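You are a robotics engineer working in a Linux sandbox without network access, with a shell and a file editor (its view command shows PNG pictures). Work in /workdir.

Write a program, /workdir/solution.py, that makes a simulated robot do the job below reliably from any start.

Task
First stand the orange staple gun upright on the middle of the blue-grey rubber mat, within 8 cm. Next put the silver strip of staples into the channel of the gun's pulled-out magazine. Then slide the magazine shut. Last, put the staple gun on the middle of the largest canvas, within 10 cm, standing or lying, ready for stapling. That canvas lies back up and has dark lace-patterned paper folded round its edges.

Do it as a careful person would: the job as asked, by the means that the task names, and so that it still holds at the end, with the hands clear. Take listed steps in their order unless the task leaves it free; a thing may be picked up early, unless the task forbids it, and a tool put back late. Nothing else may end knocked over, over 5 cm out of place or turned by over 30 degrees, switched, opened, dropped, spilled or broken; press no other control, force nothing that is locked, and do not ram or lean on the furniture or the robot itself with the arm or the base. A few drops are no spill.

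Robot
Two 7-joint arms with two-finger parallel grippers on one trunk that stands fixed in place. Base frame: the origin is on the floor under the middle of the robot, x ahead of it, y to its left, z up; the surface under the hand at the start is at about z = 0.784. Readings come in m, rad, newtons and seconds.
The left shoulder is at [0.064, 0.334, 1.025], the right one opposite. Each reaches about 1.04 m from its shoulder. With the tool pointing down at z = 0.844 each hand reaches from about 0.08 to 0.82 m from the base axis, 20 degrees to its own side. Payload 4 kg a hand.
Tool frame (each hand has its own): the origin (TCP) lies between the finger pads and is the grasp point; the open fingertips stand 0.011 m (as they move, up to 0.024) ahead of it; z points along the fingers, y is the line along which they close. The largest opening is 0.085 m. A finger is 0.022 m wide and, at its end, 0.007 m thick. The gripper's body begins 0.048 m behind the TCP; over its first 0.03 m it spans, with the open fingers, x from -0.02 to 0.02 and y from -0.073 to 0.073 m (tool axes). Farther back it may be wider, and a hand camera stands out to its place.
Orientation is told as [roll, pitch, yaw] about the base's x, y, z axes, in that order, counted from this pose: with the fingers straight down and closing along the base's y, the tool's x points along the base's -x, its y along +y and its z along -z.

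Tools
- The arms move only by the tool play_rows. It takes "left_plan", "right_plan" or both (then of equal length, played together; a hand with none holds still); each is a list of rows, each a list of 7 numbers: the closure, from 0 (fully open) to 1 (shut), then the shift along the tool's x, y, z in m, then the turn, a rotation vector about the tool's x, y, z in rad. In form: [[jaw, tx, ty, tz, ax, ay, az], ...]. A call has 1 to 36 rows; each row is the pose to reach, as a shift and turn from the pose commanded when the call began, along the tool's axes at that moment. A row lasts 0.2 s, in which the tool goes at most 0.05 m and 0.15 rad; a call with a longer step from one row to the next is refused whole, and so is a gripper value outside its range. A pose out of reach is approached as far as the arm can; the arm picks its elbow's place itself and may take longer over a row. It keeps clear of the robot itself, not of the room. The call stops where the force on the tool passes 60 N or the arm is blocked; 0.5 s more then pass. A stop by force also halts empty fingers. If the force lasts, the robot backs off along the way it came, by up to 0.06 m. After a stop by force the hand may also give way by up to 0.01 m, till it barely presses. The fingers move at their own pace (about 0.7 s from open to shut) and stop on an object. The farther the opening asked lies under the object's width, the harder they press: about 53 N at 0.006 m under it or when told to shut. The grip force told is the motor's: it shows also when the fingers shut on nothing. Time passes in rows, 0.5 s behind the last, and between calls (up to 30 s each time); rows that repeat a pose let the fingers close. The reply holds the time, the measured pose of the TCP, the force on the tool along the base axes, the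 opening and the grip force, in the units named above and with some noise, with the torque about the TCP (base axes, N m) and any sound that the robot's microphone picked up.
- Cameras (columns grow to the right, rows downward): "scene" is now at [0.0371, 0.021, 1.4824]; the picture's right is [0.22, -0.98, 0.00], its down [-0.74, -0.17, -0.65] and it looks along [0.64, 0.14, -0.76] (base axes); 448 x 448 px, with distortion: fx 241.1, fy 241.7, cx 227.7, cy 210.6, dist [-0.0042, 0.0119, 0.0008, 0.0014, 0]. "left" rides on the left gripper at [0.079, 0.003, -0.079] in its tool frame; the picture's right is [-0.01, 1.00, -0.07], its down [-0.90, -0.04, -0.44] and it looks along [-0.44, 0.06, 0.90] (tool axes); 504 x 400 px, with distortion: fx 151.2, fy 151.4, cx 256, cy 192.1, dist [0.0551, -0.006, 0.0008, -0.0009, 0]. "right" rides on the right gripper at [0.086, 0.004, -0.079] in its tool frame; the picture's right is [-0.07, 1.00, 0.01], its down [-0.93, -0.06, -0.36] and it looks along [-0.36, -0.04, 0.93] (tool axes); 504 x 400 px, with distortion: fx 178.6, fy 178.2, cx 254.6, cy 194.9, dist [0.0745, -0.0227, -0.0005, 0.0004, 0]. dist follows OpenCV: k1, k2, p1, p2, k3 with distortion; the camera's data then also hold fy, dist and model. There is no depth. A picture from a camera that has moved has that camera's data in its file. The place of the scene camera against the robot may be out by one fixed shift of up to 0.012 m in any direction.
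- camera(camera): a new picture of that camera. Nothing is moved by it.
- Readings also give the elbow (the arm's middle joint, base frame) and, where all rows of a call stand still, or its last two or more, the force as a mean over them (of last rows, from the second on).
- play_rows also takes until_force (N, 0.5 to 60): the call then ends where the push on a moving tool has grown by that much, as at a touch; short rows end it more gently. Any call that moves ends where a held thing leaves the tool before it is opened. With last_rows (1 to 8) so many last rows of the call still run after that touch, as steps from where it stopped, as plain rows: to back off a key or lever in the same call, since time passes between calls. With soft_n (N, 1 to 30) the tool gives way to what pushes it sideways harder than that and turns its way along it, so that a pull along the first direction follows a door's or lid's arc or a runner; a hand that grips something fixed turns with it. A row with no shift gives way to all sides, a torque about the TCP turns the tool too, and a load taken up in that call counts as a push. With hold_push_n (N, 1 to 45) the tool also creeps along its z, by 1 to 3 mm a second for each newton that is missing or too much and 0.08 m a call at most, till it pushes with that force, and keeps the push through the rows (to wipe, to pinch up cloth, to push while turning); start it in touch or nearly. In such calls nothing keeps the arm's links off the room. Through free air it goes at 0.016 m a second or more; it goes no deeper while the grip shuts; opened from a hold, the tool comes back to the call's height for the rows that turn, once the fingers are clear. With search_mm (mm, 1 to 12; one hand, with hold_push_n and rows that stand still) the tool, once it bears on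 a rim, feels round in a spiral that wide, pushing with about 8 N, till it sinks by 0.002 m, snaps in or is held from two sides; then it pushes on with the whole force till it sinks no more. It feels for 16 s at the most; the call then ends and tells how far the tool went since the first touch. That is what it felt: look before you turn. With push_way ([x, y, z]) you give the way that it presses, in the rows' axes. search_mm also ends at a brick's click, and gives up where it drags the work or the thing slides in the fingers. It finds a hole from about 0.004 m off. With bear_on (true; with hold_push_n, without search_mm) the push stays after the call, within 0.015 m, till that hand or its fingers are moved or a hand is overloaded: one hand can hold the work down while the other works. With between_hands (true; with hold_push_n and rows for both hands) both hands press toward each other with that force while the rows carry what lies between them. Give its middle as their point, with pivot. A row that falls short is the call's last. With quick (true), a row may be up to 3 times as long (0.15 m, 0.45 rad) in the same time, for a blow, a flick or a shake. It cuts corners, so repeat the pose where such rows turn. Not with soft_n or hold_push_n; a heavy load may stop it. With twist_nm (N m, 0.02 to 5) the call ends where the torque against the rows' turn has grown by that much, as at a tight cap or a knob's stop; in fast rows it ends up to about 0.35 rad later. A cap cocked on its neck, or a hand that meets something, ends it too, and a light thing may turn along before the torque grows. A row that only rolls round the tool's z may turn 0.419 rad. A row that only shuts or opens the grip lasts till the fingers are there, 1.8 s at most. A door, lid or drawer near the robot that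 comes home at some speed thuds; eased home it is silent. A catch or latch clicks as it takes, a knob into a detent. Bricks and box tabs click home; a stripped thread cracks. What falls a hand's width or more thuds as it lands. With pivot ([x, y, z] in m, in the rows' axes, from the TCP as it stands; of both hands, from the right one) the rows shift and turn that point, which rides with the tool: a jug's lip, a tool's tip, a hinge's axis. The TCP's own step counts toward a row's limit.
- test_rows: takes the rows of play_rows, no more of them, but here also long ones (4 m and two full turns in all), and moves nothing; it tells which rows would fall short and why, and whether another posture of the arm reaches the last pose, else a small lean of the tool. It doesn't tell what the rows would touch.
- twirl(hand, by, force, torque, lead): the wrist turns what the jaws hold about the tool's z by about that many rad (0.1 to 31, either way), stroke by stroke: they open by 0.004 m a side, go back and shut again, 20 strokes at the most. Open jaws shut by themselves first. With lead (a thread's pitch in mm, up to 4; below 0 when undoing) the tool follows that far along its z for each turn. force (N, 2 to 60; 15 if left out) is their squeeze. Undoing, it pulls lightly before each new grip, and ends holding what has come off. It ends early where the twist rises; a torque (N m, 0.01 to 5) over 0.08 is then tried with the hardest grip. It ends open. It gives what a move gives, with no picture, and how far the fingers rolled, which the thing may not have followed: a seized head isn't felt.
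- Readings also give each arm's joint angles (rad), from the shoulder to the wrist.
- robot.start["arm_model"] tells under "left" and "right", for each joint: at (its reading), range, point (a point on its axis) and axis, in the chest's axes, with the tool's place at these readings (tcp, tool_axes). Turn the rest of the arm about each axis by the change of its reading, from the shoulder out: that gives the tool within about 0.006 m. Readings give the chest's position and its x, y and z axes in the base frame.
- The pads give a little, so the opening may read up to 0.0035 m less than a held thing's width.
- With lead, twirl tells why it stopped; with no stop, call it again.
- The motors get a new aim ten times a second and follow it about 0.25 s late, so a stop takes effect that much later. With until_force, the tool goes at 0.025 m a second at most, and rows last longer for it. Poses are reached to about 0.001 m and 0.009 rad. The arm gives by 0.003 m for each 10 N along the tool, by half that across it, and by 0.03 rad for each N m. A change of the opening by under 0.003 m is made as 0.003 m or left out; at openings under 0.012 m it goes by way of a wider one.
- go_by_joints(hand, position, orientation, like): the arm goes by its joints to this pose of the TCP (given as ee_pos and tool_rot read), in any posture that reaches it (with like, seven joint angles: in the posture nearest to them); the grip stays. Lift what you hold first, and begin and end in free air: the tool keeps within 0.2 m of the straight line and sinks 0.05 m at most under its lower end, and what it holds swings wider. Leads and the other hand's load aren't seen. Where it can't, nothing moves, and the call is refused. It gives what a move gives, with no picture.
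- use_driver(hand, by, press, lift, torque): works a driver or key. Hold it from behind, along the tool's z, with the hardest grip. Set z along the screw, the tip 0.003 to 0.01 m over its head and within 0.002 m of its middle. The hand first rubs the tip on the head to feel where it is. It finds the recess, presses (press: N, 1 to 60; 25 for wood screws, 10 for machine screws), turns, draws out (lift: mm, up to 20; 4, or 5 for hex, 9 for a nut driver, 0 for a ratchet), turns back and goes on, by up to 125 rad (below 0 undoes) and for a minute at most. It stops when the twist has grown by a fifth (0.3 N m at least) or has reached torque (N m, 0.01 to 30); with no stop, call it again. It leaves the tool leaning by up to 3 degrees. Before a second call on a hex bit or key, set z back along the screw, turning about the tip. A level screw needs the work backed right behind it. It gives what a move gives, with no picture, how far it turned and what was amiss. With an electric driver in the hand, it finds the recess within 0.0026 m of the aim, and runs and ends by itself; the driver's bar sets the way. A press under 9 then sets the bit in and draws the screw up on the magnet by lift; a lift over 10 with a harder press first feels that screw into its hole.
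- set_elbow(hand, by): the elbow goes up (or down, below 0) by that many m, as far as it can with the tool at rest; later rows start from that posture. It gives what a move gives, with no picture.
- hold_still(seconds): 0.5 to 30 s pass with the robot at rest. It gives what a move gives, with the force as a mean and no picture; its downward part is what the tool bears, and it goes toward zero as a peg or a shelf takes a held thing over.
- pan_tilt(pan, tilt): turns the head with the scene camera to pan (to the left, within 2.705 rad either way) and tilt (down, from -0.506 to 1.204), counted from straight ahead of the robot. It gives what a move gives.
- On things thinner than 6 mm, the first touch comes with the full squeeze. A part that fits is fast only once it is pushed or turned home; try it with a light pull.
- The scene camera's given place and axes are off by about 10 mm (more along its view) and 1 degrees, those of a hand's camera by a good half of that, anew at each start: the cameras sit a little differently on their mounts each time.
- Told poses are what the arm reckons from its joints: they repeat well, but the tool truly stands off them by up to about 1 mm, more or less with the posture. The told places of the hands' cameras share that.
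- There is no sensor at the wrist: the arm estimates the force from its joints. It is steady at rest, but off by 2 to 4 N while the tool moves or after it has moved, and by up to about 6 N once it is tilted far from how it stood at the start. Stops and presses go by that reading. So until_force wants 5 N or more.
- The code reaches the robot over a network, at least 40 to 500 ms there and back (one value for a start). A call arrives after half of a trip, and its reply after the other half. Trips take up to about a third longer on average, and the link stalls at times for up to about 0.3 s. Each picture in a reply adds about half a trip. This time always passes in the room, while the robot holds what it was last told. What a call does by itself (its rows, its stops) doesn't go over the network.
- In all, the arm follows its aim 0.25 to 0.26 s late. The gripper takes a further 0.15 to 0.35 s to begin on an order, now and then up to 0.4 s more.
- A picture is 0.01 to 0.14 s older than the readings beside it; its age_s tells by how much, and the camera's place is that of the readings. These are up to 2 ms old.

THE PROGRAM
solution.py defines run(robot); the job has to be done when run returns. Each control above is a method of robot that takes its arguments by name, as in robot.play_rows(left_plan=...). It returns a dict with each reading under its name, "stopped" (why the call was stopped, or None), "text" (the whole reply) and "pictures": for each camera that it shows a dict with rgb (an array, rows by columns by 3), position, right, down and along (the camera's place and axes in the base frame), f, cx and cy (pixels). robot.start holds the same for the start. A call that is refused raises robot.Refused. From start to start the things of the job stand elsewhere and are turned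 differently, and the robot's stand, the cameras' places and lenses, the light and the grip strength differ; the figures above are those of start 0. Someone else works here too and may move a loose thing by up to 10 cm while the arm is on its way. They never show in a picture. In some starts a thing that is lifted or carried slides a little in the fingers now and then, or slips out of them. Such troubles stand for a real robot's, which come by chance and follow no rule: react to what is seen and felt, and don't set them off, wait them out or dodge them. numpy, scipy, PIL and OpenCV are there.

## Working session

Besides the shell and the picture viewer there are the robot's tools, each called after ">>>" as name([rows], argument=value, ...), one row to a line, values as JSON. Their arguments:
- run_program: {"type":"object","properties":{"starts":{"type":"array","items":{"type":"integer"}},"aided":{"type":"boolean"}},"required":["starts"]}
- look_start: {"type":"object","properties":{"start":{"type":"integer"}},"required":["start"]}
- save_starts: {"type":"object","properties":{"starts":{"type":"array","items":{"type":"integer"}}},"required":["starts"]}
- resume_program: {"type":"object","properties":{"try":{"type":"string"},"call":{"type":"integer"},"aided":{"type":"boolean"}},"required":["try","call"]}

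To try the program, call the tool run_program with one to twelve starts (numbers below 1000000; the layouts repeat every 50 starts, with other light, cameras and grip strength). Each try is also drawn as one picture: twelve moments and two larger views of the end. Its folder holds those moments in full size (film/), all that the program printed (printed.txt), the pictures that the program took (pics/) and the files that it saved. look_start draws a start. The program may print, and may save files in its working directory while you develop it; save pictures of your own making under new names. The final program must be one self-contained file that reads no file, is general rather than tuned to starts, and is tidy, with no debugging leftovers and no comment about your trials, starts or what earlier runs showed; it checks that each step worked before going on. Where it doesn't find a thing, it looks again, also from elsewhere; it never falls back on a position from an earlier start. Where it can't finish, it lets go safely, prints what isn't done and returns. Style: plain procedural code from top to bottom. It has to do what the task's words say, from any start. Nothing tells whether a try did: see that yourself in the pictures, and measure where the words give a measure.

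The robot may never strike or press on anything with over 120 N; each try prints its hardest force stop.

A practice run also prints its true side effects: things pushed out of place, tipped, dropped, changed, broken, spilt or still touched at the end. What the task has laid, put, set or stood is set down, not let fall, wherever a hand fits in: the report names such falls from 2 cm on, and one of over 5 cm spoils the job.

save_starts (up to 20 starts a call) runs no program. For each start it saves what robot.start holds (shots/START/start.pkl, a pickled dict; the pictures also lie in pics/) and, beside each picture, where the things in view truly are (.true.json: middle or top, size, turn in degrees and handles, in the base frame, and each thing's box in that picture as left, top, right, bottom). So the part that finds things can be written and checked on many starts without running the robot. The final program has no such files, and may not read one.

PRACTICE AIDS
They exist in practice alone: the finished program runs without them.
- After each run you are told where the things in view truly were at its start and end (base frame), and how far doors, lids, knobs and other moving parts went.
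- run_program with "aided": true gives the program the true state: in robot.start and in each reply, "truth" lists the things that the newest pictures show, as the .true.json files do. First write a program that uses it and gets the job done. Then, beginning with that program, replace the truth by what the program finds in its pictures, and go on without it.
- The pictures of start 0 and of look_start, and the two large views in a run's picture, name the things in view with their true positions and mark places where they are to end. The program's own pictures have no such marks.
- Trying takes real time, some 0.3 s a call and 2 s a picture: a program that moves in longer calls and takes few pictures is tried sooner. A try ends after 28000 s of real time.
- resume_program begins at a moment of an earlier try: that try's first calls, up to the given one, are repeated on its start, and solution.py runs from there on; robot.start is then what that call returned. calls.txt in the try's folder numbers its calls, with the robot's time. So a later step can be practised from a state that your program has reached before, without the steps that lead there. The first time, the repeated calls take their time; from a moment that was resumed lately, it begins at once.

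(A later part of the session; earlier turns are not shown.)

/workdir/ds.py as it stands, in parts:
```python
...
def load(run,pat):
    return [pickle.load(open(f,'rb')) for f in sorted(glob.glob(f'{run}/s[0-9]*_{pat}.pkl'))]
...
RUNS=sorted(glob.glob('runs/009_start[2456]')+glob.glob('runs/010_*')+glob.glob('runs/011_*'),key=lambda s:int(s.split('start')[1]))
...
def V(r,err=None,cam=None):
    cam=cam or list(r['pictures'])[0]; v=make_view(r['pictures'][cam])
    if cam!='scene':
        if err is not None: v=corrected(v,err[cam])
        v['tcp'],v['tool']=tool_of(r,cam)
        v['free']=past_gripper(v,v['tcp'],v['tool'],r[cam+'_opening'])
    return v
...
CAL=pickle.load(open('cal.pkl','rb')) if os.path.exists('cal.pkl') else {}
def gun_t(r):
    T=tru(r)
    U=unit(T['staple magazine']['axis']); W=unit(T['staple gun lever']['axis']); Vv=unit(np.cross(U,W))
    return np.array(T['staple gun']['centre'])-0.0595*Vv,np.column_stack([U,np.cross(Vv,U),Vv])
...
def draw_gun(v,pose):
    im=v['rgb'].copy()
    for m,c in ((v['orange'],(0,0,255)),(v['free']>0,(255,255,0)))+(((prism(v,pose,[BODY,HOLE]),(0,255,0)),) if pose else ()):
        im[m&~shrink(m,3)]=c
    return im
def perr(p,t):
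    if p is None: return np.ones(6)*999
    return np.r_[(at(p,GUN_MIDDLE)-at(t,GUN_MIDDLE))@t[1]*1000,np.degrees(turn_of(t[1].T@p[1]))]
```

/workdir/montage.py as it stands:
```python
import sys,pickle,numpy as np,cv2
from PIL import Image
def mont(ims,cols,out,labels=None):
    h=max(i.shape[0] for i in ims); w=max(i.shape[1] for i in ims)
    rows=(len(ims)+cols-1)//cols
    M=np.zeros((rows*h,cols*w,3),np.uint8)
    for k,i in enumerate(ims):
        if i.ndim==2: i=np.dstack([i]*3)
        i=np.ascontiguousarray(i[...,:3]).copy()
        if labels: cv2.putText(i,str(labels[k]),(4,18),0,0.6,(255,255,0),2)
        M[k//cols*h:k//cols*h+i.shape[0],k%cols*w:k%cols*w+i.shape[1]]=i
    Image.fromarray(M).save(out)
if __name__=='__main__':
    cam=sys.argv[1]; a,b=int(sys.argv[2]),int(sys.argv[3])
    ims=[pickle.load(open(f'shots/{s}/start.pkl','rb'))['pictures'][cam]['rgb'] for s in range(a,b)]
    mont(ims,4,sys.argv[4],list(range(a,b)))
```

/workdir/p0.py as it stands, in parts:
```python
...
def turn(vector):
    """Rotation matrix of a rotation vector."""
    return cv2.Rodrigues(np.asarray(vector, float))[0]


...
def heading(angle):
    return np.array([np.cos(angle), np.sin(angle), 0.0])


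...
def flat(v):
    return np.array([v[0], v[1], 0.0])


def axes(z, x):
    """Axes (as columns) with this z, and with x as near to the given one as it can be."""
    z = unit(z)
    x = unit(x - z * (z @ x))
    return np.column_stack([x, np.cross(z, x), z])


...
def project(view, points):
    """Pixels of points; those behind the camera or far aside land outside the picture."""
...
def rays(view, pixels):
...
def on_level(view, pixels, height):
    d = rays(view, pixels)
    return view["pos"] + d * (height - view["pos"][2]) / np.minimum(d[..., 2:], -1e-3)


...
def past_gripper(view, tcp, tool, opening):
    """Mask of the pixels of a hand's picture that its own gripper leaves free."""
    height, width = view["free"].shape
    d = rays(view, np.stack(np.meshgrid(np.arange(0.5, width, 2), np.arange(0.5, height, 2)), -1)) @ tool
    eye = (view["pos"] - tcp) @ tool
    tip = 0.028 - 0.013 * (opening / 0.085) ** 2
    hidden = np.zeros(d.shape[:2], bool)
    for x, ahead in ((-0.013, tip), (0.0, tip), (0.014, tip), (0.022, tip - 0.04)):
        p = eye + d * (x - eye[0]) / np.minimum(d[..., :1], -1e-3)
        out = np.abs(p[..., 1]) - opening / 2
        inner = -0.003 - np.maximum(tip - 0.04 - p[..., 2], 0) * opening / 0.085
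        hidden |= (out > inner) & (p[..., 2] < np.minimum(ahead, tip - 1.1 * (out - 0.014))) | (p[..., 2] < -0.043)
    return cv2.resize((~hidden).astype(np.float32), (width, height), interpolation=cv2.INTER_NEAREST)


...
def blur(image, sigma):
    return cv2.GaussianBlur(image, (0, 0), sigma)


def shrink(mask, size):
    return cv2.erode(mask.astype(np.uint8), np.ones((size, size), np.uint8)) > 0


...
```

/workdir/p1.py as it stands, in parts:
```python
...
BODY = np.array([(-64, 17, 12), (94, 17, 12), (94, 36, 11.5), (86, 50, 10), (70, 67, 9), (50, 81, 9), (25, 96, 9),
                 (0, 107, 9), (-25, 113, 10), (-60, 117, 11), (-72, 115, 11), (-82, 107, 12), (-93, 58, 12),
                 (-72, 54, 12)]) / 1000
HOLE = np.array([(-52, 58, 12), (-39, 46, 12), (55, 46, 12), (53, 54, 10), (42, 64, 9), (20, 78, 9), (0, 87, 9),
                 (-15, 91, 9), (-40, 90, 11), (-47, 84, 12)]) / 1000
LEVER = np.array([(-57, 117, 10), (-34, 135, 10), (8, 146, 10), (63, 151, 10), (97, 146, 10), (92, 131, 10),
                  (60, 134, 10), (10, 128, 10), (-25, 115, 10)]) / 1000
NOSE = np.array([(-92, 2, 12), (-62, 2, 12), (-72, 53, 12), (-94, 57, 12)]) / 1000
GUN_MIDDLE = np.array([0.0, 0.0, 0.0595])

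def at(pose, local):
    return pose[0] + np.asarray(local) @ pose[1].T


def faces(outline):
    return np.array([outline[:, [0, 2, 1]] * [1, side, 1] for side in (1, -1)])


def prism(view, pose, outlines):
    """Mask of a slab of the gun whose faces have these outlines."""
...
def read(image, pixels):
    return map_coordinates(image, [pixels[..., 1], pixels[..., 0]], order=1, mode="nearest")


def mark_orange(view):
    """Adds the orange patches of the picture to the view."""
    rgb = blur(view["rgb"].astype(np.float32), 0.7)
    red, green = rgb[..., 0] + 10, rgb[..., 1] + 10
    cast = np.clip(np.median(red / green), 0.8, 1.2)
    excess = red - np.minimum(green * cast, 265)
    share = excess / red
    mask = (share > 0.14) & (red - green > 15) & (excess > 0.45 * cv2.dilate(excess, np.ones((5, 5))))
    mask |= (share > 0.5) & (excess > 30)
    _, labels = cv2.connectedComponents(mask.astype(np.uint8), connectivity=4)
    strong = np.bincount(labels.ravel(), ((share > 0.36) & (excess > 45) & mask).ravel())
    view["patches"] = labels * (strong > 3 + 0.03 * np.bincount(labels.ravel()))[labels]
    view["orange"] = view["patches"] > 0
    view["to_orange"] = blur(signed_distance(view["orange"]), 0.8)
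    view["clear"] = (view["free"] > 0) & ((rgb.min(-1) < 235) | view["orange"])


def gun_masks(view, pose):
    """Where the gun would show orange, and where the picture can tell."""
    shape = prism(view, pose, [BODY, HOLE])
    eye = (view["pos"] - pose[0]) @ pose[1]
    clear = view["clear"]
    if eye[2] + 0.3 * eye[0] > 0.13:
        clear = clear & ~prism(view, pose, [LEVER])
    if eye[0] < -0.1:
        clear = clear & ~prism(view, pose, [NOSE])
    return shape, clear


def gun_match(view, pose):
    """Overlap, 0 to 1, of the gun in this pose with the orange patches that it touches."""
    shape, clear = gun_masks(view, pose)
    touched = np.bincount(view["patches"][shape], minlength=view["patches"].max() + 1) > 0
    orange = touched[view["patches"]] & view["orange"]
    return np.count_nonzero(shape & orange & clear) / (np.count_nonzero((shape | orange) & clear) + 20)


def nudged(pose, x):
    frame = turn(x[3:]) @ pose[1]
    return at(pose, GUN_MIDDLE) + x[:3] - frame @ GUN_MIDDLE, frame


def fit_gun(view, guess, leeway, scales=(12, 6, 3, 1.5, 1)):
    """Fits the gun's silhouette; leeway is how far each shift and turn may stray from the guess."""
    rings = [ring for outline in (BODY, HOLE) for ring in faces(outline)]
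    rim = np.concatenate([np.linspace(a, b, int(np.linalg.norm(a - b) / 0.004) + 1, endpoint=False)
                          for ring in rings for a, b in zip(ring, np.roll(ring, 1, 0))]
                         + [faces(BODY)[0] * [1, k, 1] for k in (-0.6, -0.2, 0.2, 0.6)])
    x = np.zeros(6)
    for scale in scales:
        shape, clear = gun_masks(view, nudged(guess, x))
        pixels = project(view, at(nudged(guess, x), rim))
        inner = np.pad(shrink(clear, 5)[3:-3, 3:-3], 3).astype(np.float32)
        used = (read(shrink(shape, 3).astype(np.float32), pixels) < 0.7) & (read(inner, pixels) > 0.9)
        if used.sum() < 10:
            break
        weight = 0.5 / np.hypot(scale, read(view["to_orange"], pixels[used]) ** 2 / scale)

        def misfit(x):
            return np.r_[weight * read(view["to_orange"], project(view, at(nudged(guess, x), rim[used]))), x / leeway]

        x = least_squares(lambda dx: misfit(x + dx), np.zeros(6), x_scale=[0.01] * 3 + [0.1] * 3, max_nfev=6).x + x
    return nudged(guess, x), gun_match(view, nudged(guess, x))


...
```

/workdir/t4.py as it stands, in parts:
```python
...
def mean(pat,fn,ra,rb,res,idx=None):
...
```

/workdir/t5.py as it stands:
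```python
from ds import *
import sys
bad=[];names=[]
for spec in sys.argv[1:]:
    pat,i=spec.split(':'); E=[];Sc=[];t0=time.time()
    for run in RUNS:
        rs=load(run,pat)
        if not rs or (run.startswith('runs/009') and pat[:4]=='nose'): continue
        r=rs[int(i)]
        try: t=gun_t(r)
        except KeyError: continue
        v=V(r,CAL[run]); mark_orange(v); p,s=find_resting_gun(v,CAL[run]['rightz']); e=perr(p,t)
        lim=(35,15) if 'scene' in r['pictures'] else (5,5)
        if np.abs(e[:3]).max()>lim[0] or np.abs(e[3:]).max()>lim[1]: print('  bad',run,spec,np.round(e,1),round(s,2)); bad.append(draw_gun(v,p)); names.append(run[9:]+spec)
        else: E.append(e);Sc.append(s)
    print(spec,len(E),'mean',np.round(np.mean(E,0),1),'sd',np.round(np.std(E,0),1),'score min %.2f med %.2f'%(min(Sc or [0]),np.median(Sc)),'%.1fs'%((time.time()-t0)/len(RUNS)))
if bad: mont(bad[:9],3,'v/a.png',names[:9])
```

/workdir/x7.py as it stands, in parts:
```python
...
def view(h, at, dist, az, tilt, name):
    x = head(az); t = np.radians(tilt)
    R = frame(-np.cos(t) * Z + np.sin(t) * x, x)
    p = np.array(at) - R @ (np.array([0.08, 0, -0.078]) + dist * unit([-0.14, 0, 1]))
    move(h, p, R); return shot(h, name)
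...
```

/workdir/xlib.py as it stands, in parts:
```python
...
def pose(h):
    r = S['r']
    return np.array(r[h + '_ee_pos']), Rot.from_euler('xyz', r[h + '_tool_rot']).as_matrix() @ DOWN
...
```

View /workdir/v/a.png

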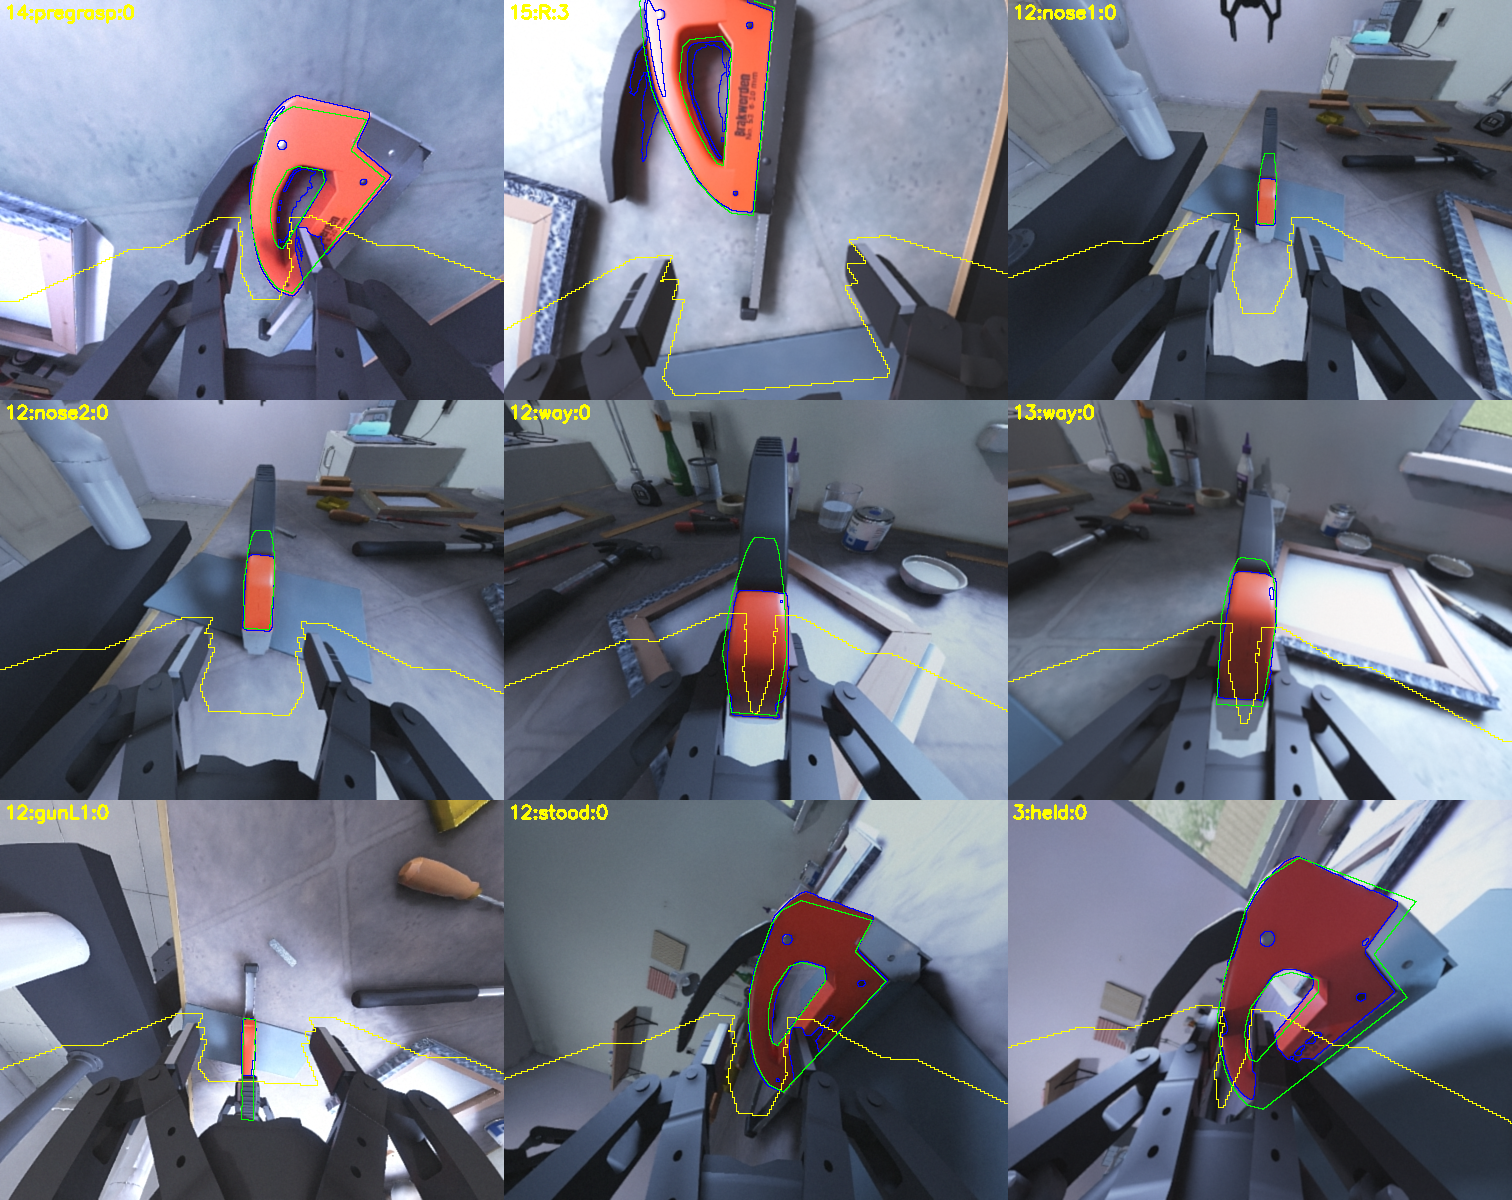

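```bash
cd /workdir && python3 - <<'EOF'
s=open('p1.py').read()
s=s.replace("""    mask = (share > 0.14) & (red - green > 15) & (excess > 0.45 * cv2.dilate(excess, np.ones((5, 5))))
    mask |= (share > 0.5) & (excess > 30)
""","""    near, about = (cv2.dilate(excess, np.ones((n, n))) for n in (5, 41))
    mask = (share > 0.14) & (excess > 0.4 * about) | (red > 230) & (red - green > 30) & (excess > 20)
    mask = mask & (excess > 0.45 * near) | (share > 0.5) & (excess > 30) & (excess > 0.25 * about)
""")
a=s.index("def gun_masks"); b=s.index("def gun_match")
s=s[:a]+'''def gun_shape(view, pose):
    """Where the gun would show orange."""
    shape = prism(view, pose, [BODY, HOLE])
    eye = (view["pos"] - pose[0]) @ pose[1]
    if eye[2] > 0.12:
        shape &= ~prism(view, pose, [LEVER])
    if eye[0] < -0.095:
        shape = shape & ~prism(view, pose, [NOSE]) | prism(view, pose, [HEAD])
    return shape


'''+s[b:]
s=s.replace("shape, clear = gun_masks(view, pose)","shape, clear = gun_shape(view, pose), view[\"clear\"]")
s=s.replace("shape, clear = gun_masks(view, nudged(guess, x))","shape = gun_shape(view, nudged(guess, x))")
s=s.replace("""        inner = np.pad(shrink(clear, 5)[3:-3, 3:-3], 3).astype(np.float32)
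        used = (read(shrink(shape, 3).astype(np.float32), pixels) < 0.7) & (read(inner, pixels) > 0.9)
""","""        used = (np.abs(read(cv2.blur(shape.astype(np.float32), (3, 3)), pixels) - 0.55) < 0.38) & (read(inner, pixels) > 0.9)
""")
s=s.replace("    x = np.zeros(6)\n    for scale","    inner = np.pad(shrink(view[\"clear\"], 5)[3:-3, 3:-3], 3).astype(np.float32)\n    x = np.zeros(6)\n    for scale")
s=s.replace("GUN_MIDDLE =","HEAD = BODY[-5:]\nGUN_MIDDLE =")
s=s.replace("((rgb.min(-1) < 235) |","((rgb[..., 0] < 240) |")
open('p1.py','w').write(s)
s=open('p0.py').read()
s=s.replace("""        inner = -0.003 - np.maximum(tip - 0.04 - p[..., 2], 0) * opening / 0.085
        hidden |= (out > inner) & (p[..., 2] < np.minimum(ahead, tip - 1.1 * (out - 0.014))) | (p[..., 2] < -0.043)""",
"""        hidden |= (out > -0.001) & (p[..., 2] < np.minimum(ahead, tip - 1.5 * (out - 0.012))) | (p[..., 2] < -0.045)""").replace("tip = 0.028","tip = 0.027")
open('p0.py','w').write(s)
EOF
cat > t7.py <<'EOF'
from ds import *
import ds
D=[]
for run in RUNS:
    for pat,idx in (('R',[0,2,3]),('pregrasp',[-1]),('stood',[0]),('nose2',[0]),('gunL2',[0]),('gunL1',[0]),('way',[0]),('ch4',[0])):
        if run.startswith('runs/009') and pat[:4]=='nose' or run.endswith('t11'): continue
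        rs=load(run,pat)
        for i in idx:
            if not rs: continue
            v=V(rs[i],CAL[run]); mark_orange(v); v['inner']=np.pad(shrink(v["clear"], 5)[3:-3, 3:-3], 3).astype(np.float32); D.append((v,gun_t(rs[i]),pat))
nb=len(BODY); x0=np.r_[BODY.ravel(),HOLE.ravel()]
cnt=[[int(np.linalg.norm(a-b)/0.004)+1 for a,b in zip(o,np.roll(o,1,0))] for o in (BODY,HOLE)]
def rim_of(x):
    B,H=x.reshape(-1,3)[:nb],x.reshape(-1,3)[nb:]
    return np.concatenate([np.linspace(a,b,n,endpoint=False) for o,c in zip((B,H),cnt) for ring in faces(o) for a,b,n in zip(ring,np.roll(ring,1,0),c)]+[faces(B)[0]*[1,k,1] for k in (-.6,-.2,.2,.6)])
x=x0.copy()
for sc in (6,3,2,1.5):
    ds.BODY=x.reshape(-1,3)[:nb]; ds.HOLE=x.reshape(-1,3)[nb:]; ds.HEAD=ds.BODY[-5:]; rim=rim_of(x); Us=[]
    for v,p,_ in D:
        px=project(v,at(p,rim)); u=(np.abs(read(cv2.blur(gun_shape(v,p).astype(np.float32),(3,3)),px)-0.55)<0.38)&(read(v['inner'],px)>0.9)
        Us.append((u,1/np.hypot(sc,read(v['to_orange'],px[u])**2/sc)))
    def f(x):
        rim=rim_of(x); return np.concatenate([w*read(v['to_orange'],project(v,at(p,rim[u]))) for (v,p,_),(u,w) in zip(D,Us)]+[(x-x0)/0.0008])
    x=least_squares(f,x,max_nfev=3,x_scale=0.001).x
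print(np.round(x.reshape(-1,3)*1000,1).tolist())
EOF
time python3 t7.py
```

```text
[[-65.4, 16.9, 12.1], [92.5, 16.7, 13.8], [93.7, 35.7, 13.1], [85.9, 51.0, 13.2], [70.2, 68.0, 11.5], [50.5, 81.9, 10.4], [24.7, 96.6, 7.8], [-0.4, 108.6, 7.1], [-23.2, 114.8, 6.5], [-59.3, 116.0, 10.3], [-72.1, 116.0, 10.6], [-85.9, 109.1, 10.6], [-94.1, 59.5, 13.4], [-73.7, 54.7, 14.7], [-51.6, 58.4, 12.5], [-39.8, 47.0, 14.1], [51.3, 46.6, 14.4], [48.7, 53.8, 8.1], [40.4, 60.1, 11.3], [18.3, 73.1, 13.5], [-1.8, 82.1, 9.9], [-15.2, 86.4, 9.3], [-40.4, 87.7, 10.6], [-48.4, 82.7, 13.4]]
real	0m16.839s
user	0m18.423s
sys	0m0.963s
```

```bash
cd /workdir && python3 - <<'EOF'
s=open('p1.py').read()
a=s.index("BODY = "); b=s.index("LEVER = ")
s=s[:a]+'''BODY = np.array([(-65, 17, 13), (93, 17, 13), (94, 36, 13), (86, 51, 13), (70, 68, 11.5), (50, 82, 10), (25, 97, 8),
                 (0, 108.5, 7), (-23, 115, 7), (-59, 117, 10), (-72, 116, 11), (-86, 109, 11), (-94, 59, 13.5),
                 (-73, 54.5, 13.5)]) / 1000
HOLE = np.array([(-52, 58, 13), (-40, 47, 13), (53, 46.5, 13), (50, 54, 9), (41, 61, 10), (19, 74, 11), (-2, 83, 10),
                 (-15, 87, 9), (-40, 88, 10), (-48, 83, 13)]) / 1000
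'''+s[b:]
open('p1.py','w').write(s)
EOF
rm v/a.png; python3 t5.py R:0 R:2 R:3 pregrasp:0 stood:0 nose1:0 nose2:0 gunL1:0 gunL2:0 done:0 R:1 2>&1 | tail -42 | cut -c1-150
```

```text
  bad runs/011_start15 nose2:0 [ 6.2 -0.  -1.8  0.8 -0.   0. ] 0.94
  bad runs/011_start18 nose2:0 [  34.6    0.9  -49.1  -18.7  117.8 -117.4] 0.38
  bad runs/011_start21 nose2:0 [ 35.1   3.9 -49.7  18.8 117.5 117.5] 0.38
  bad runs/011_start22 nose2:0 [ 30.2  -4.2 -48.6  18.4 117.8 117.6] 0.39
nose2:0 8 mean [-0.1 -0.6  0.1  0.   0.4 -0.1] sd [1.7 2.8 1.2 0.6 0.5 1.5] score min 0.85 med 0.94 0.2s
  bad runs/010_start1 gunL1:0 [ 28.5   0.1  -0.6   1.3  -1.  179.7] 0.69
  bad runs/010_start7 gunL1:0 [  27.4   -0.1   -0.7   -0.9    0.3 -179.7] 0.7
  bad runs/010_start8 gunL1:0 [ 6.6  2.8 -0.7  1.3 -0.9 -1.6] 0.81
  bad runs/010_start9 gunL1:0 [ 27.3   4.3  -1.9   1.   -1.2 177.5] 0.72
  bad runs/011_start12 gunL1:0 [ 28.5   2.8  -1.7   0.8   1.4 179. ] 0.69
  bad runs/011_start13 gunL1:0 [ 27.4   3.2  -1.2   1.   -0.9 177.2] 0.69
  bad runs/011_start14 gunL1:0 [ 24.7   0.5  -0.6   0.8   0.5 179.5] 0.69
  bad runs/011_start15 gunL1:0 [ 25.3   2.4  -0.7   0.9   0.6 178.6] 0.69
  bad runs/011_start18 gunL1:0 [  22.7    0.7   -1.6   -1.3   -1.5 -179.5] 0.66
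  bad runs/011_start19 gunL1:0 [ 26.    2.7  -2.1   0.8   1.  178.2] 0.7
  bad runs/011_start20 gunL1:0 [  28.4    0.2   -1.2   -1.6   -1.3 -179.8] 0.67
  bad runs/011_start21 gunL1:0 [ 26.2   4.3  -2.7   1.    0.4 177.6] 0.72
  bad runs/011_start22 gunL1:0 [ 28.3   1.7  -0.6   1.1  -0.8 178.4] 0.72
gunL1:0 4 mean [ 3.9  2.7  0.1  0.6 -0.7 -1.5] sd [0.5 1.3 0.3 0.5 0.1 1. ] score min 0.78 med 0.82 0.2s
  bad runs/010_start1 gunL2:0 [  41.7   -1.3    0.3   -1.     0.3 -178.3] 0.71
  bad runs/010_start7 gunL2:0 [ 41.    5.7  -0.4   0.3  -0.2 174.8] 0.72
  bad runs/010_start8 gunL2:0 [  39.8   -1.6   -1.5   -0.6   -0.1 -176.5] 0.72
  bad runs/010_start9 gunL2:0 [ 41.2   4.2  -1.2   0.6  -0.4 173.9] 0.71
  bad runs/010_start10 gunL2:0 [ 8.8  1.7 -1.2  0.3  0.1 -2.1] 0.84
  bad runs/011_start12 gunL2:0 [  39.    -4.    -1.2   -0.9   -0.1 -174.3] 0.72
  bad runs/011_start13 gunL2:0 [ 1.8  5.1 -0.3  1.  -0.1 -3.9] 0.93
  bad runs/011_start14 gunL2:0 [  42.2   -4.     0.1   -1.3   -0.3 -174.9] 0.69
  bad runs/011_start15 gunL2:0 [10.   0.8  0.1  1.3 -0.1 -2.1] 0.84
  bad runs/011_start16 gunL2:0 [13.6 -3.4 -1.3 -0.4 -0.1  2.5] 0.8
  bad runs/011_start17 gunL2:0 [ 38.1   1.3  -1.    0.9  -0.  178.1] 0.73
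  bad runs/011_start18 gunL2:0 [ 9.4  0.7 -1.2  0.4  0.3  0.1] 0.85
  bad runs/011_start19 gunL2:0 [  38.5   -4.6   -1.5   -0.5   -0.2 -174.9] 0.71
  bad runs/011_start20 gunL2:0 [  44.7   -5.8   -0.3   -0.    -0.4 -172.5] 0.71
  bad runs/011_start21 gunL2:0 [ 39.7   5.2  -2.3   0.7   0.5 175.2] 0.73
gunL2:0 2 mean [ 2.9 -1.6 -0.1 -0.3  0.1  1.1] sd [1.9 1.4 0.5 0.3 0.3 0.4] score min 0.84 med 0.90 0.2s
  bad runs/010_start10 done:0 [-5.1  3.7  3.2  1.5  0.9  2.9] 0.95
  bad runs/011_start14 done:0 [ -64.2   -5.9    4.2   -0.    -0.  -143.5] 0.37
  bad runs/011_start20 done:0 [-29.4  -7.3   3.4  -1.1  -0.3  -6.5] 0.44
  bad runs/011_start22 done:0 [  3.3 -16.8 -44.4  87.7  23.2  23.8] 0.52
done:0 13 mean [-0.9 -0.6  1.5  0.2  0.1 -0.5] sd [2.5 1.8 1.3 0.4 0.4 1. ] score min 0.87 med 0.91 0.2s
  bad runs/010_start3 R:1 [-4.5 -1.4 -2.5 -3.9 -6.5 -1.1] 0.63
R:1 21 mean [-0.6  0.1 -0.5  0.4  0.2  0.1] sd [0.8 1.2 1.2 0.8 1.  0.4] score min 0.62 med 0.82 0.3s
```

View /workdir/v/a.png

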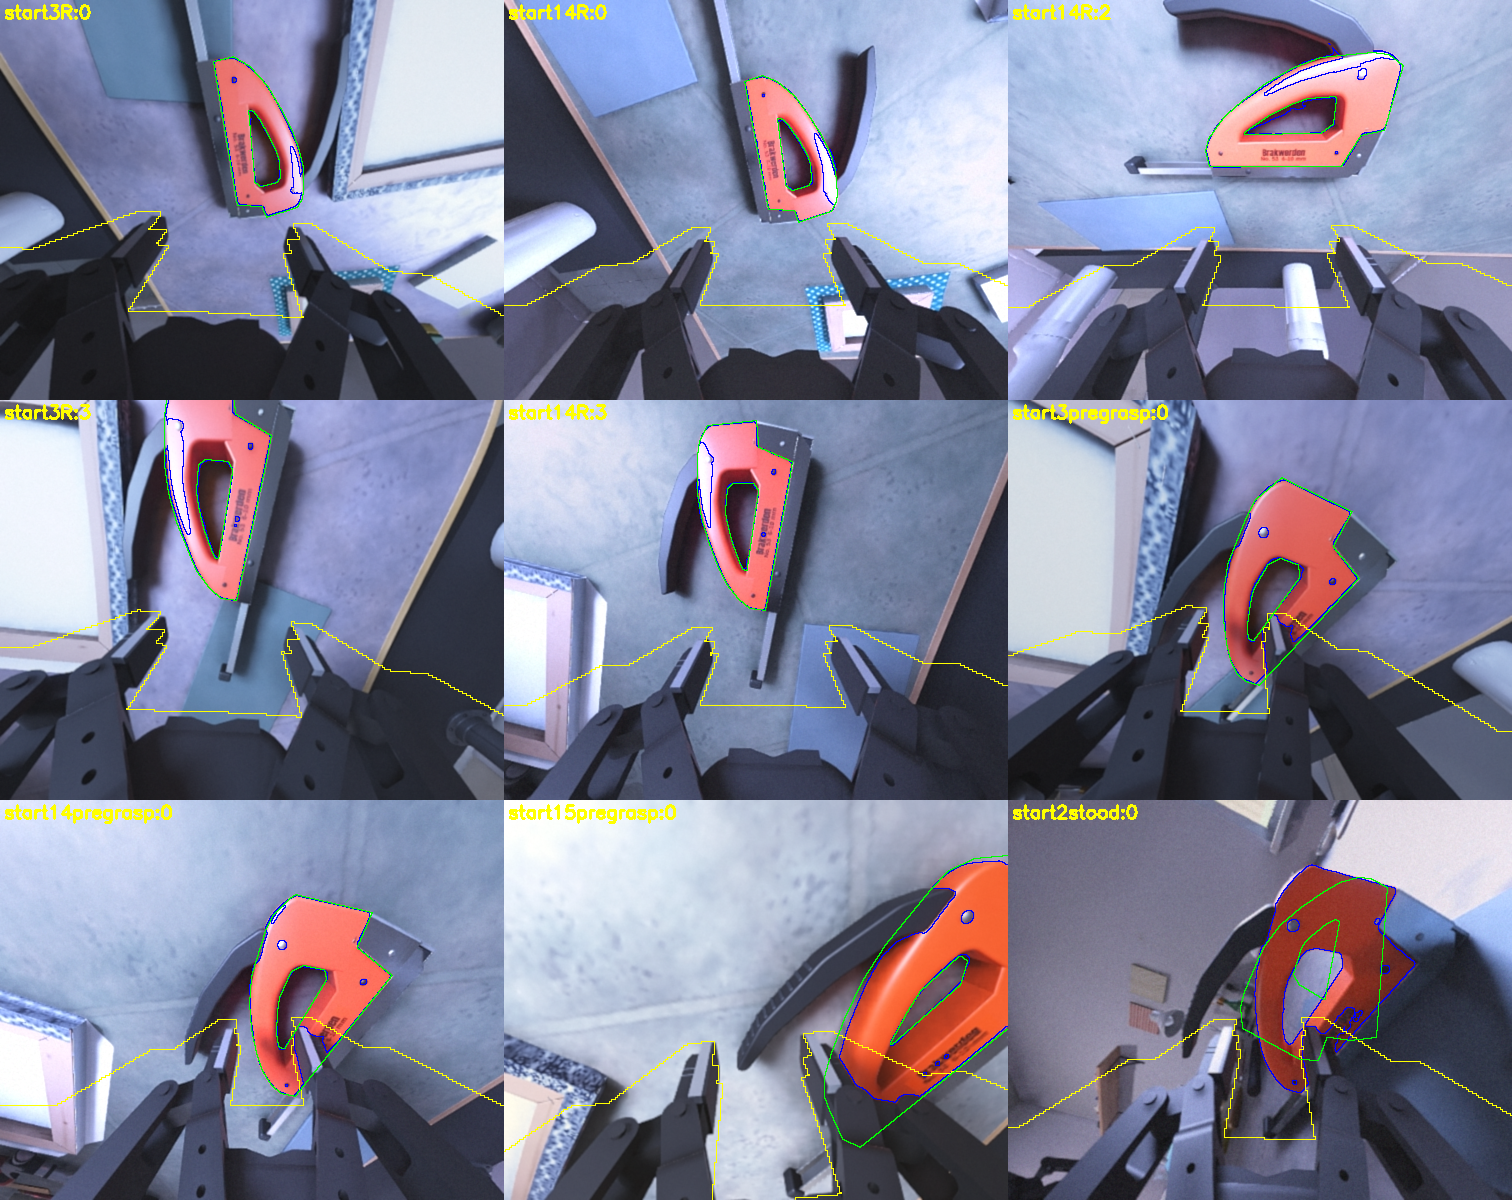

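```bash
cd /workdir && python3 - <<'EOF'
s=open('p1.py').read()
a=s.index("def nudged")
s=s[:a]+'''def fit_gun(view, guess, leeway, pivot=GUN_MIDDLE):
    """Fits the gun's silhouette. leeway: how far it may shift along, and turn about, its own axes."""
    rings = [ring for outline in (BODY, HOLE) for ring in faces(outline)]
    rim = np.concatenate([np.linspace(a, b, int(np.linalg.norm(a - b) / 0.004) + 1, endpoint=False)
                          for ring in rings for a, b in zip(ring, np.roll(ring, 1, 0))]
                         + [faces(BODY)[0] * [1, k, 1] for k in np.linspace(-0.7, 0.7, 7)])
    inner = np.pad(shrink(view["clear"], 5)[3:-3, 3:-3], 3).astype(np.float32)

    def pose(x):
        frame = guess[1] @ turn(x[3:])
        return at(guess, pivot + x[:3]) - frame @ pivot, frame

    def misfit(change):
        gaps = read(view["to_orange"], project(view, at(pose(x + change), rim[used])))
        return np.r_[weight * gaps, (x + change) / leeway]

    x = np.zeros(6)
    for scale in (30, 15, 8, 4, 2, 1.5, 1.5):
        cover = cv2.blur(gun_shape(view, pose(x)).astype(np.float32), (3, 3))
        pixels = project(view, at(pose(x), rim))
        used = (np.abs(read(cover, pixels) - 0.55) < 0.38) & (read(inner, pixels) > 0.9)
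        if used.sum() < 10:
            break
        weight = 0.5 / np.sqrt(scale) / np.hypot(1, (read(view["to_orange"], pixels[used]) / scale) ** 2)
        x = x + least_squares(misfit, np.zeros(6), x_scale=[0.01] * 3 + [0.1] * 3, max_nfev=6).x
    return pose(x), gun_match(view, pose(x))


def stands(pose):
    return pose[1][2, 2] > 0.9


def fit_resting_gun(view, guess):
    standing, lying = [0.05, 0.05, 0.002, 0.01, 0.01, 0.3], [0.05, 0.004, 0.05, 0.05, 0.5, 0.04]
    return fit_gun(view, guess, standing if stands(guess) else lying)


def search_gun(view, table):
    """The gun as it lies or stands in a picture from above, and how well that matches."""
    sizes = np.bincount(view["patches"].ravel())
    guesses = []
    for label in 1 + np.argsort(-sizes[1:])[:4]:
        if sizes[label] < 60:
            break
        pixels = np.argwhere(view["patches"] == label)[::3, ::-1]
        area = np.maximum(-rays(view, pixels)[:, 2], 0.3) ** -3.0
        for side in (1, -1, 0):
            if side:
                middle = np.average(on_level(view, pixels, table + 0.016), 0, area)
            else:
                middle = on_level(view, pixels.mean(0), table + 0.063)
            for angle in np.radians(np.arange(0, 360, 20)):
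                frame = axes(side * np.cross(heading(angle), Z) if side else Z, heading(angle))
                pose = middle - frame @ [-0.01, 0, 0.058], frame
                guesses.append((gun_match(view, pose), side, pose))
    guesses.sort(key=lambda g: -g[0])
    fits = [fit_resting_gun(view, g[2]) for side in (1, -1, 0) for g in [g for g in guesses if g[1] == side][:3]]
    return max(fits, key=lambda fit: fit[1], default=(None, 0.0))
'''
open('p1.py','w').write(s)
EOF
cat > t5.py <<'EOF'
from ds import *
import sys
bad=[];names=[]; rng=np.random.default_rng(0)
a=np.radians(25); HANDLE=(np.array([0.008,0.013,0.09]),axes(-Y,np.array([-np.cos(a),0,np.sin(a)])))
a=np.radians(22); HEADG=(np.array([-0.068,0,0.065]),axes(np.array([np.cos(a),0,-np.sin(a)]),Z))
for spec in sys.argv[1:]:
    pat,i,mode=spec.split(':'); E=[];Sc=[];t0=time.time()
    for run in RUNS:
        rs=load(run,pat)
        if not rs or (run.startswith('runs/009') and pat[:4]=='nose') or (run.endswith('t11') and pat not in('R','pregrasp')): continue
        r=rs[int(i)]
        try: t=gun_t(r)
        except KeyError: continue
        v=V(r,CAL[run]); mark_orange(v)
        if mode=='s': p,s=search_gun(v,CAL[run]['rightz'])
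        elif mode=='g': p,s=fit_resting_gun(v,(t[0]+flat(rng.normal(0,0.005,2)),turn(Z*rng.normal(0,0.04))@t[1]))
        else:
            G=HANDLE if mode=='h' else HEADG; M=v['tool']@G[1].T; g=(v['tcp']-M@G[0],M)
            p,s=fit_gun(v,g,[0.008,0.008,0.003,0.15,0.08,0.15] if mode=='h' else [0.004,0.001,0.004,0.01,0.3,0.01],G[0]+0.005*G[1][:,2])
        e=perr(p,t)
        if np.abs(e[:3]).max()>6 or np.abs(e[3:]).max()>5: print('  bad',run,spec,np.round(e,1),round(s,2)); bad.append(draw_gun(v,p)); names.append(run[9:]+spec)
        else: E.append(e);Sc.append(s)
    print(spec,len(E),'mean',np.round(np.mean(E,0),1),'sd',np.round(np.std(E,0),1),'score min %.2f med %.2f'%(min(Sc or [0]),np.median(Sc)),'%.1fs'%((time.time()-t0)/len(RUNS)))
if bad: mont(bad[:6],3,'v/a.png',names[:6])
EOF
rm v/a.png; python3 t5.py R:0:s R:2:s R:3:s pregrasp:-1:g held:0:h stood:0:g nose1:0:g nose2:0:g gunL1:0:g gunL2:0:g ch4:0:g way:0:n done:0:g  2>&1 | tail -42 | cut -c1-150
```

```text
  bad runs/010_start3 R:0:s [-1.  -6.8 -0.2  1.8 -0.1  0.4] 0.95
  bad runs/011_start14 R:0:s [ 0.7  6.8 -0.7  3.4  0.6  0.1] 0.96
R:0:s 20 mean [-0.5  0.8 -0.5  2.1 -0.   0.6] sd [0.5 2.8 0.7 1.3 0.3 0.6] score min 0.88 med 0.95 0.3s
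  bad runs/011_start14 R:2:s [ 0.4  6.7  2.3 -2.5  0.3  0.7] 0.94
R:2:s 21 mean [-0.3  0.6 -0.3 -2.  -0.8  1.7] sd [0.7 2.8 1.3 0.9 0.4 0.5] score min 0.84 med 0.95 0.3s
  bad runs/010_start3 R:3:s [-1.8 -8.   0.4 -0.3 -0.2  0.6] 0.96
  bad runs/011_start15 R:3:s [-1.  -6.1 -0.1  2.3  0.   0.9] 0.96
R:3:s 20 mean [-0.2  0.6 -0.4  1.4  0.2  0.2] sd [0.5 2.3 0.5 0.6 0.3 0.5] score min 0.85 med 0.95 0.3s
  bad runs/010_start3 pregrasp:-1:g [ 0.7 -6.9  0.  -2.2  0.4  0.4] 0.94
  bad runs/011_start15 pregrasp:-1:g [ 1.1 -8.   0.7 -1.1  0.2  0.1] 0.95
pregrasp:-1:g 20 mean [-0.7  0.7 -0.1 -2.5  0.4  0.1] sd [0.5 2.4 0.7 0.7 0.2 0.2] score min 0.93 med 0.96 0.1s
  bad runs/010_start3 held:0:h [ 1.4 -8.7 -1.2  0.2 -0.1  0.3] 0.93
  bad runs/011_start15 held:0:h [  1.  -10.7   0.    0.7  -1.2   0.1] 0.94
  bad runs/011_start21 held:0:h [-0.3 -7.7  4.4 -1.   0.1 -0.2] 0.94
held:0:h 18 mean [-0.3 -1.6 -0.   0.3 -0.6  0.4] sd [0.6 2.3 0.5 0.5 0.4 0.4] score min 0.89 med 0.93 0.0s
  bad runs/010_start3 stood:0:g [ 1.9 -8.6 -0.   0.  -0.4  0.4] 0.93
  bad runs/011_start15 stood:0:g [  1.2 -10.    0.8   0.1  -0.7   0.4] 0.94
  bad runs/011_start21 stood:0:g [ 0.  -8.7  5.  -0.  -0.3 -0. ] 0.94
stood:0:g 18 mean [-0.4 -1.6  0.3  0.  -0.3  0.3] sd [0.7 2.3 0.5 0.1 0.2 0.2] score min 0.90 med 0.94 0.0s
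nose1:0:g 17 mean [-0.1 -0.5  0.5 -0.   0.2 -0.5] sd [2.5 3.2 0.5 0.3 0.1 2. ] score min 0.86 med 0.91 0.0s
  bad runs/010_start3 nose2:0:g [ 6.4 -1.1 -1.   0.  -0.  -0.3] 0.92
  bad runs/011_start15 nose2:0:g [ 6.5 -2.4 -2.2 -0.  -0.  -1.3] 0.95
nose2:0:g 15 mean [-0.5 -0.1  0.2 -0.   0.3 -0.1] sd [2.1 1.1 1.2 0.1 0.1 0.6] score min 0.91 med 0.94 0.0s
gunL1:0:g 17 mean [ 2.1  2.9  0.7  0.2 -0.1 -1.6] sd [1.2 1.9 0.4 0.2 0.  1.1] score min 0.78 med 0.82 0.0s
gunL2:0:g 17 mean [ 1.2 -0.6  0.5  0.  -0.   0.2] sd [1.3 2.8 0.4 0.1 0.  2. ] score min 0.93 med 0.95 0.0s
  bad runs/009_start4 ch4:0:g [-0.2  6.   0.5  0.2 -0.  -3.8] 0.92
  bad runs/009_start5 ch4:0:g [-1.6 -6.7 -0.1 -0.   0.   4. ] 0.91
  bad runs/010_start7 ch4:0:g [ 0.8  7.6  0.6  0.2 -0.1 -5.2] 0.95
  bad runs/010_start8 ch4:0:g [ 0.6  6.  -0.   0.1  0.  -3.6] 0.93
  bad runs/010_start10 ch4:0:g [-0.3 -6.8  0.3 -0.1 -0.   4.1] 0.93
ch4:0:g 15 mean [ 0.2 -0.8  0.3  0.  -0.   0.2] sd [0.9 3.4 0.4 0.1 0.  2.2] score min 0.92 med 0.94 0.0s
  bad runs/010_start8 way:0:n [-0.1 -0.6 11.8 -0.1 -9.  -0.1] 0.89
  bad runs/010_start9 way:0:n [ 0.2 -0.4 -7.2  0.4  4.5  0.2] 0.91
  bad runs/011_start13 way:0:n [-10.1  -0.7  41.1   0.1 -39.9   0. ] 0.44
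  bad runs/011_start14 way:0:n [ -4.9   0.1  16.8   0.1 -17.3  -0.1] 0.75
  bad runs/011_start17 way:0:n [-0.9 -0.5 -7.9 -0.3  4.6 -0.2] 0.96
  bad runs/011_start18 way:0:n [-0.5 -0.6 -6.8  0.1  4.9 -0.2] 0.64
  bad runs/011_start20 way:0:n [ -1.1  -1.5  16.9   0.  -13.   -0.3] 0.91
way:0:n 10 mean [ 0.  -0.2 -1.4  0.1  0.5 -0.2] sd [1.7 0.8 2.3 0.2 2.3 0.3] score min 0.83 med 0.89 0.0s
  bad runs/010_start3 done:0:g [ 6.1  1.2 -2.2  0.2  0.3  1.1] 0.91
  bad runs/011_start15 done:0:g [ 6.7 -0.7 -2.8  0.1  0.2 -1.4] 0.93
done:0:g 15 mean [-0.3  0.1  0.2  0.2  0.2 -0.1] sd [2.1 2.2 1.4 0.5 0.1 1.2] score min 0.90 med 0.94 0.0s
```

```bash
cd /workdir && cat > t8.py <<'EOF'
from ds import *
rings = [ring for outline in (BODY, HOLE) for ring in faces(outline)]
rim = np.concatenate([np.linspace(a, b, int(np.linalg.norm(a - b) / 0.004) + 1, endpoint=False) for ring in rings for a, b in zip(ring, np.roll(ring, 1, 0))])
for run in RUNS:
    if run.endswith('t11'): continue
    rs=load(run,'R')+load(run,'pregrasp')[-1:]+load(run,'held')+load(run,'stood')
    vs=[V(r,CAL[run]) for r in rs]; [mark_orange(v) for v in vs]; ts=[gun_t(r) for r in rs]
    x=np.zeros(6)
    def P(x,v,t):
        w=dict(v,pos=v['pos']+x[0]*v['R'][2],f=v['f']*(1+x[1])); M=t[1]*(1+x[2])
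        return w,(at(t,GUN_MIDDLE+x[3:])-M@GUN_MIDDLE,M)
    for sc in (10,5,3,2,1.5):
        Us=[]
        for v,t in zip(vs,ts):
            w,p=P(x,v,t); px=project(w,at(p,rim)); u=(np.abs(read(cv2.blur(gun_shape(w,p).astype(np.float32),(3,3)),px)-0.55)<0.38)&(read(np.pad(shrink(v["clear"], 5)[3:-3, 3:-3], 3).astype(np.float32),px)>0.9)
            Us.append((u,1/np.hypot(sc,read(v['to_orange'],px[u])**2/sc)))
        def f(x):
            o=[]
            for v,t,(u,wt) in zip(vs,ts,Us):
                w,p=P(x,v,t); o.append(wt*read(v['to_orange'],project(w,at(p,rim[u]))))
            return np.concatenate(o)
        x=x+least_squares(lambda d:f(x+d),np.zeros(6),x_scale=0.01,max_nfev=5).x
    print(run[9:],'along %.1f f %.1f%% scale %.1f%%'%(x[0]*1000,x[1]*100,x[2]*100),np.round(x[3:]*1000,1))
EOF
python3 t8.py
```

```text
start1 along -2.7 f 0.5% scale 0.6% [-0.5 -0.7 -0.6]
start2 along -0.5 f 0.4% scale 0.7% [-0.2 -0.5  0. ]
start3 along -4.3 f 1.1% scale 0.1% [-0.1 -5.7  0.2]
start4 along -3.6 f 0.9% scale 1.8% [-0.4 -1.7 -0.4]
start5 along -3.6 f 0.4% scale 1.5% [-0.5 -1.3 -0.2]
start6 along -3.4 f 1.8% scale 0.3% [-1.2 -2.7 -1.2]
start7 along -0.8 f -0.2% scale 0.9% [-0.6 -1.8 -0.7]
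start8 along -3.1 f 2.0% scale -0.1% [-0.3 -0.5  0.4]
start9 along -3.5 f 1.3% scale 0.6% [-0.8 -0.9 -0.3]
start10 along 0.7 f 0.4% scale 0.3% [-0.3  1.1 -0.1]
start12 along -0.9 f 0.8% scale 0.6% [-0.4 -0.3 -0.4]
start13 along -1.9 f -0.2% scale 0.8% [-0.  -2.2  0.5]
start14 along 1.7 f 0.0% scale 1.3% [-0.5  0.9 -0. ]
start15 along -6.0 f 0.6% scale 0.9% [-0.3 -5.2  0.8]
start16 along 0.6 f -0.1% scale 0.2% [ 0.2 -1.3  0.3]
start17 along -2.2 f 1.5% scale 0.7% [-0.7 -0.1  0.5]
start18 along -1.4 f 0.3% scale 0.5% [ 0.  -1.5 -0.2]
start19 along 0.5 f 0.8% scale 0.2% [-0.3  0.7 -0.1]
start20 along 0.4 f -0.4% scale 0.5% [-0.6 -0.7  0.7]
start21 along -8.8 f 0.3% scale 3.9% [-1.1 -4.5  2.1]
start22 along -2.9 f 0.1% scale 1.1% [-0.6 -2.1 -0.9]
```

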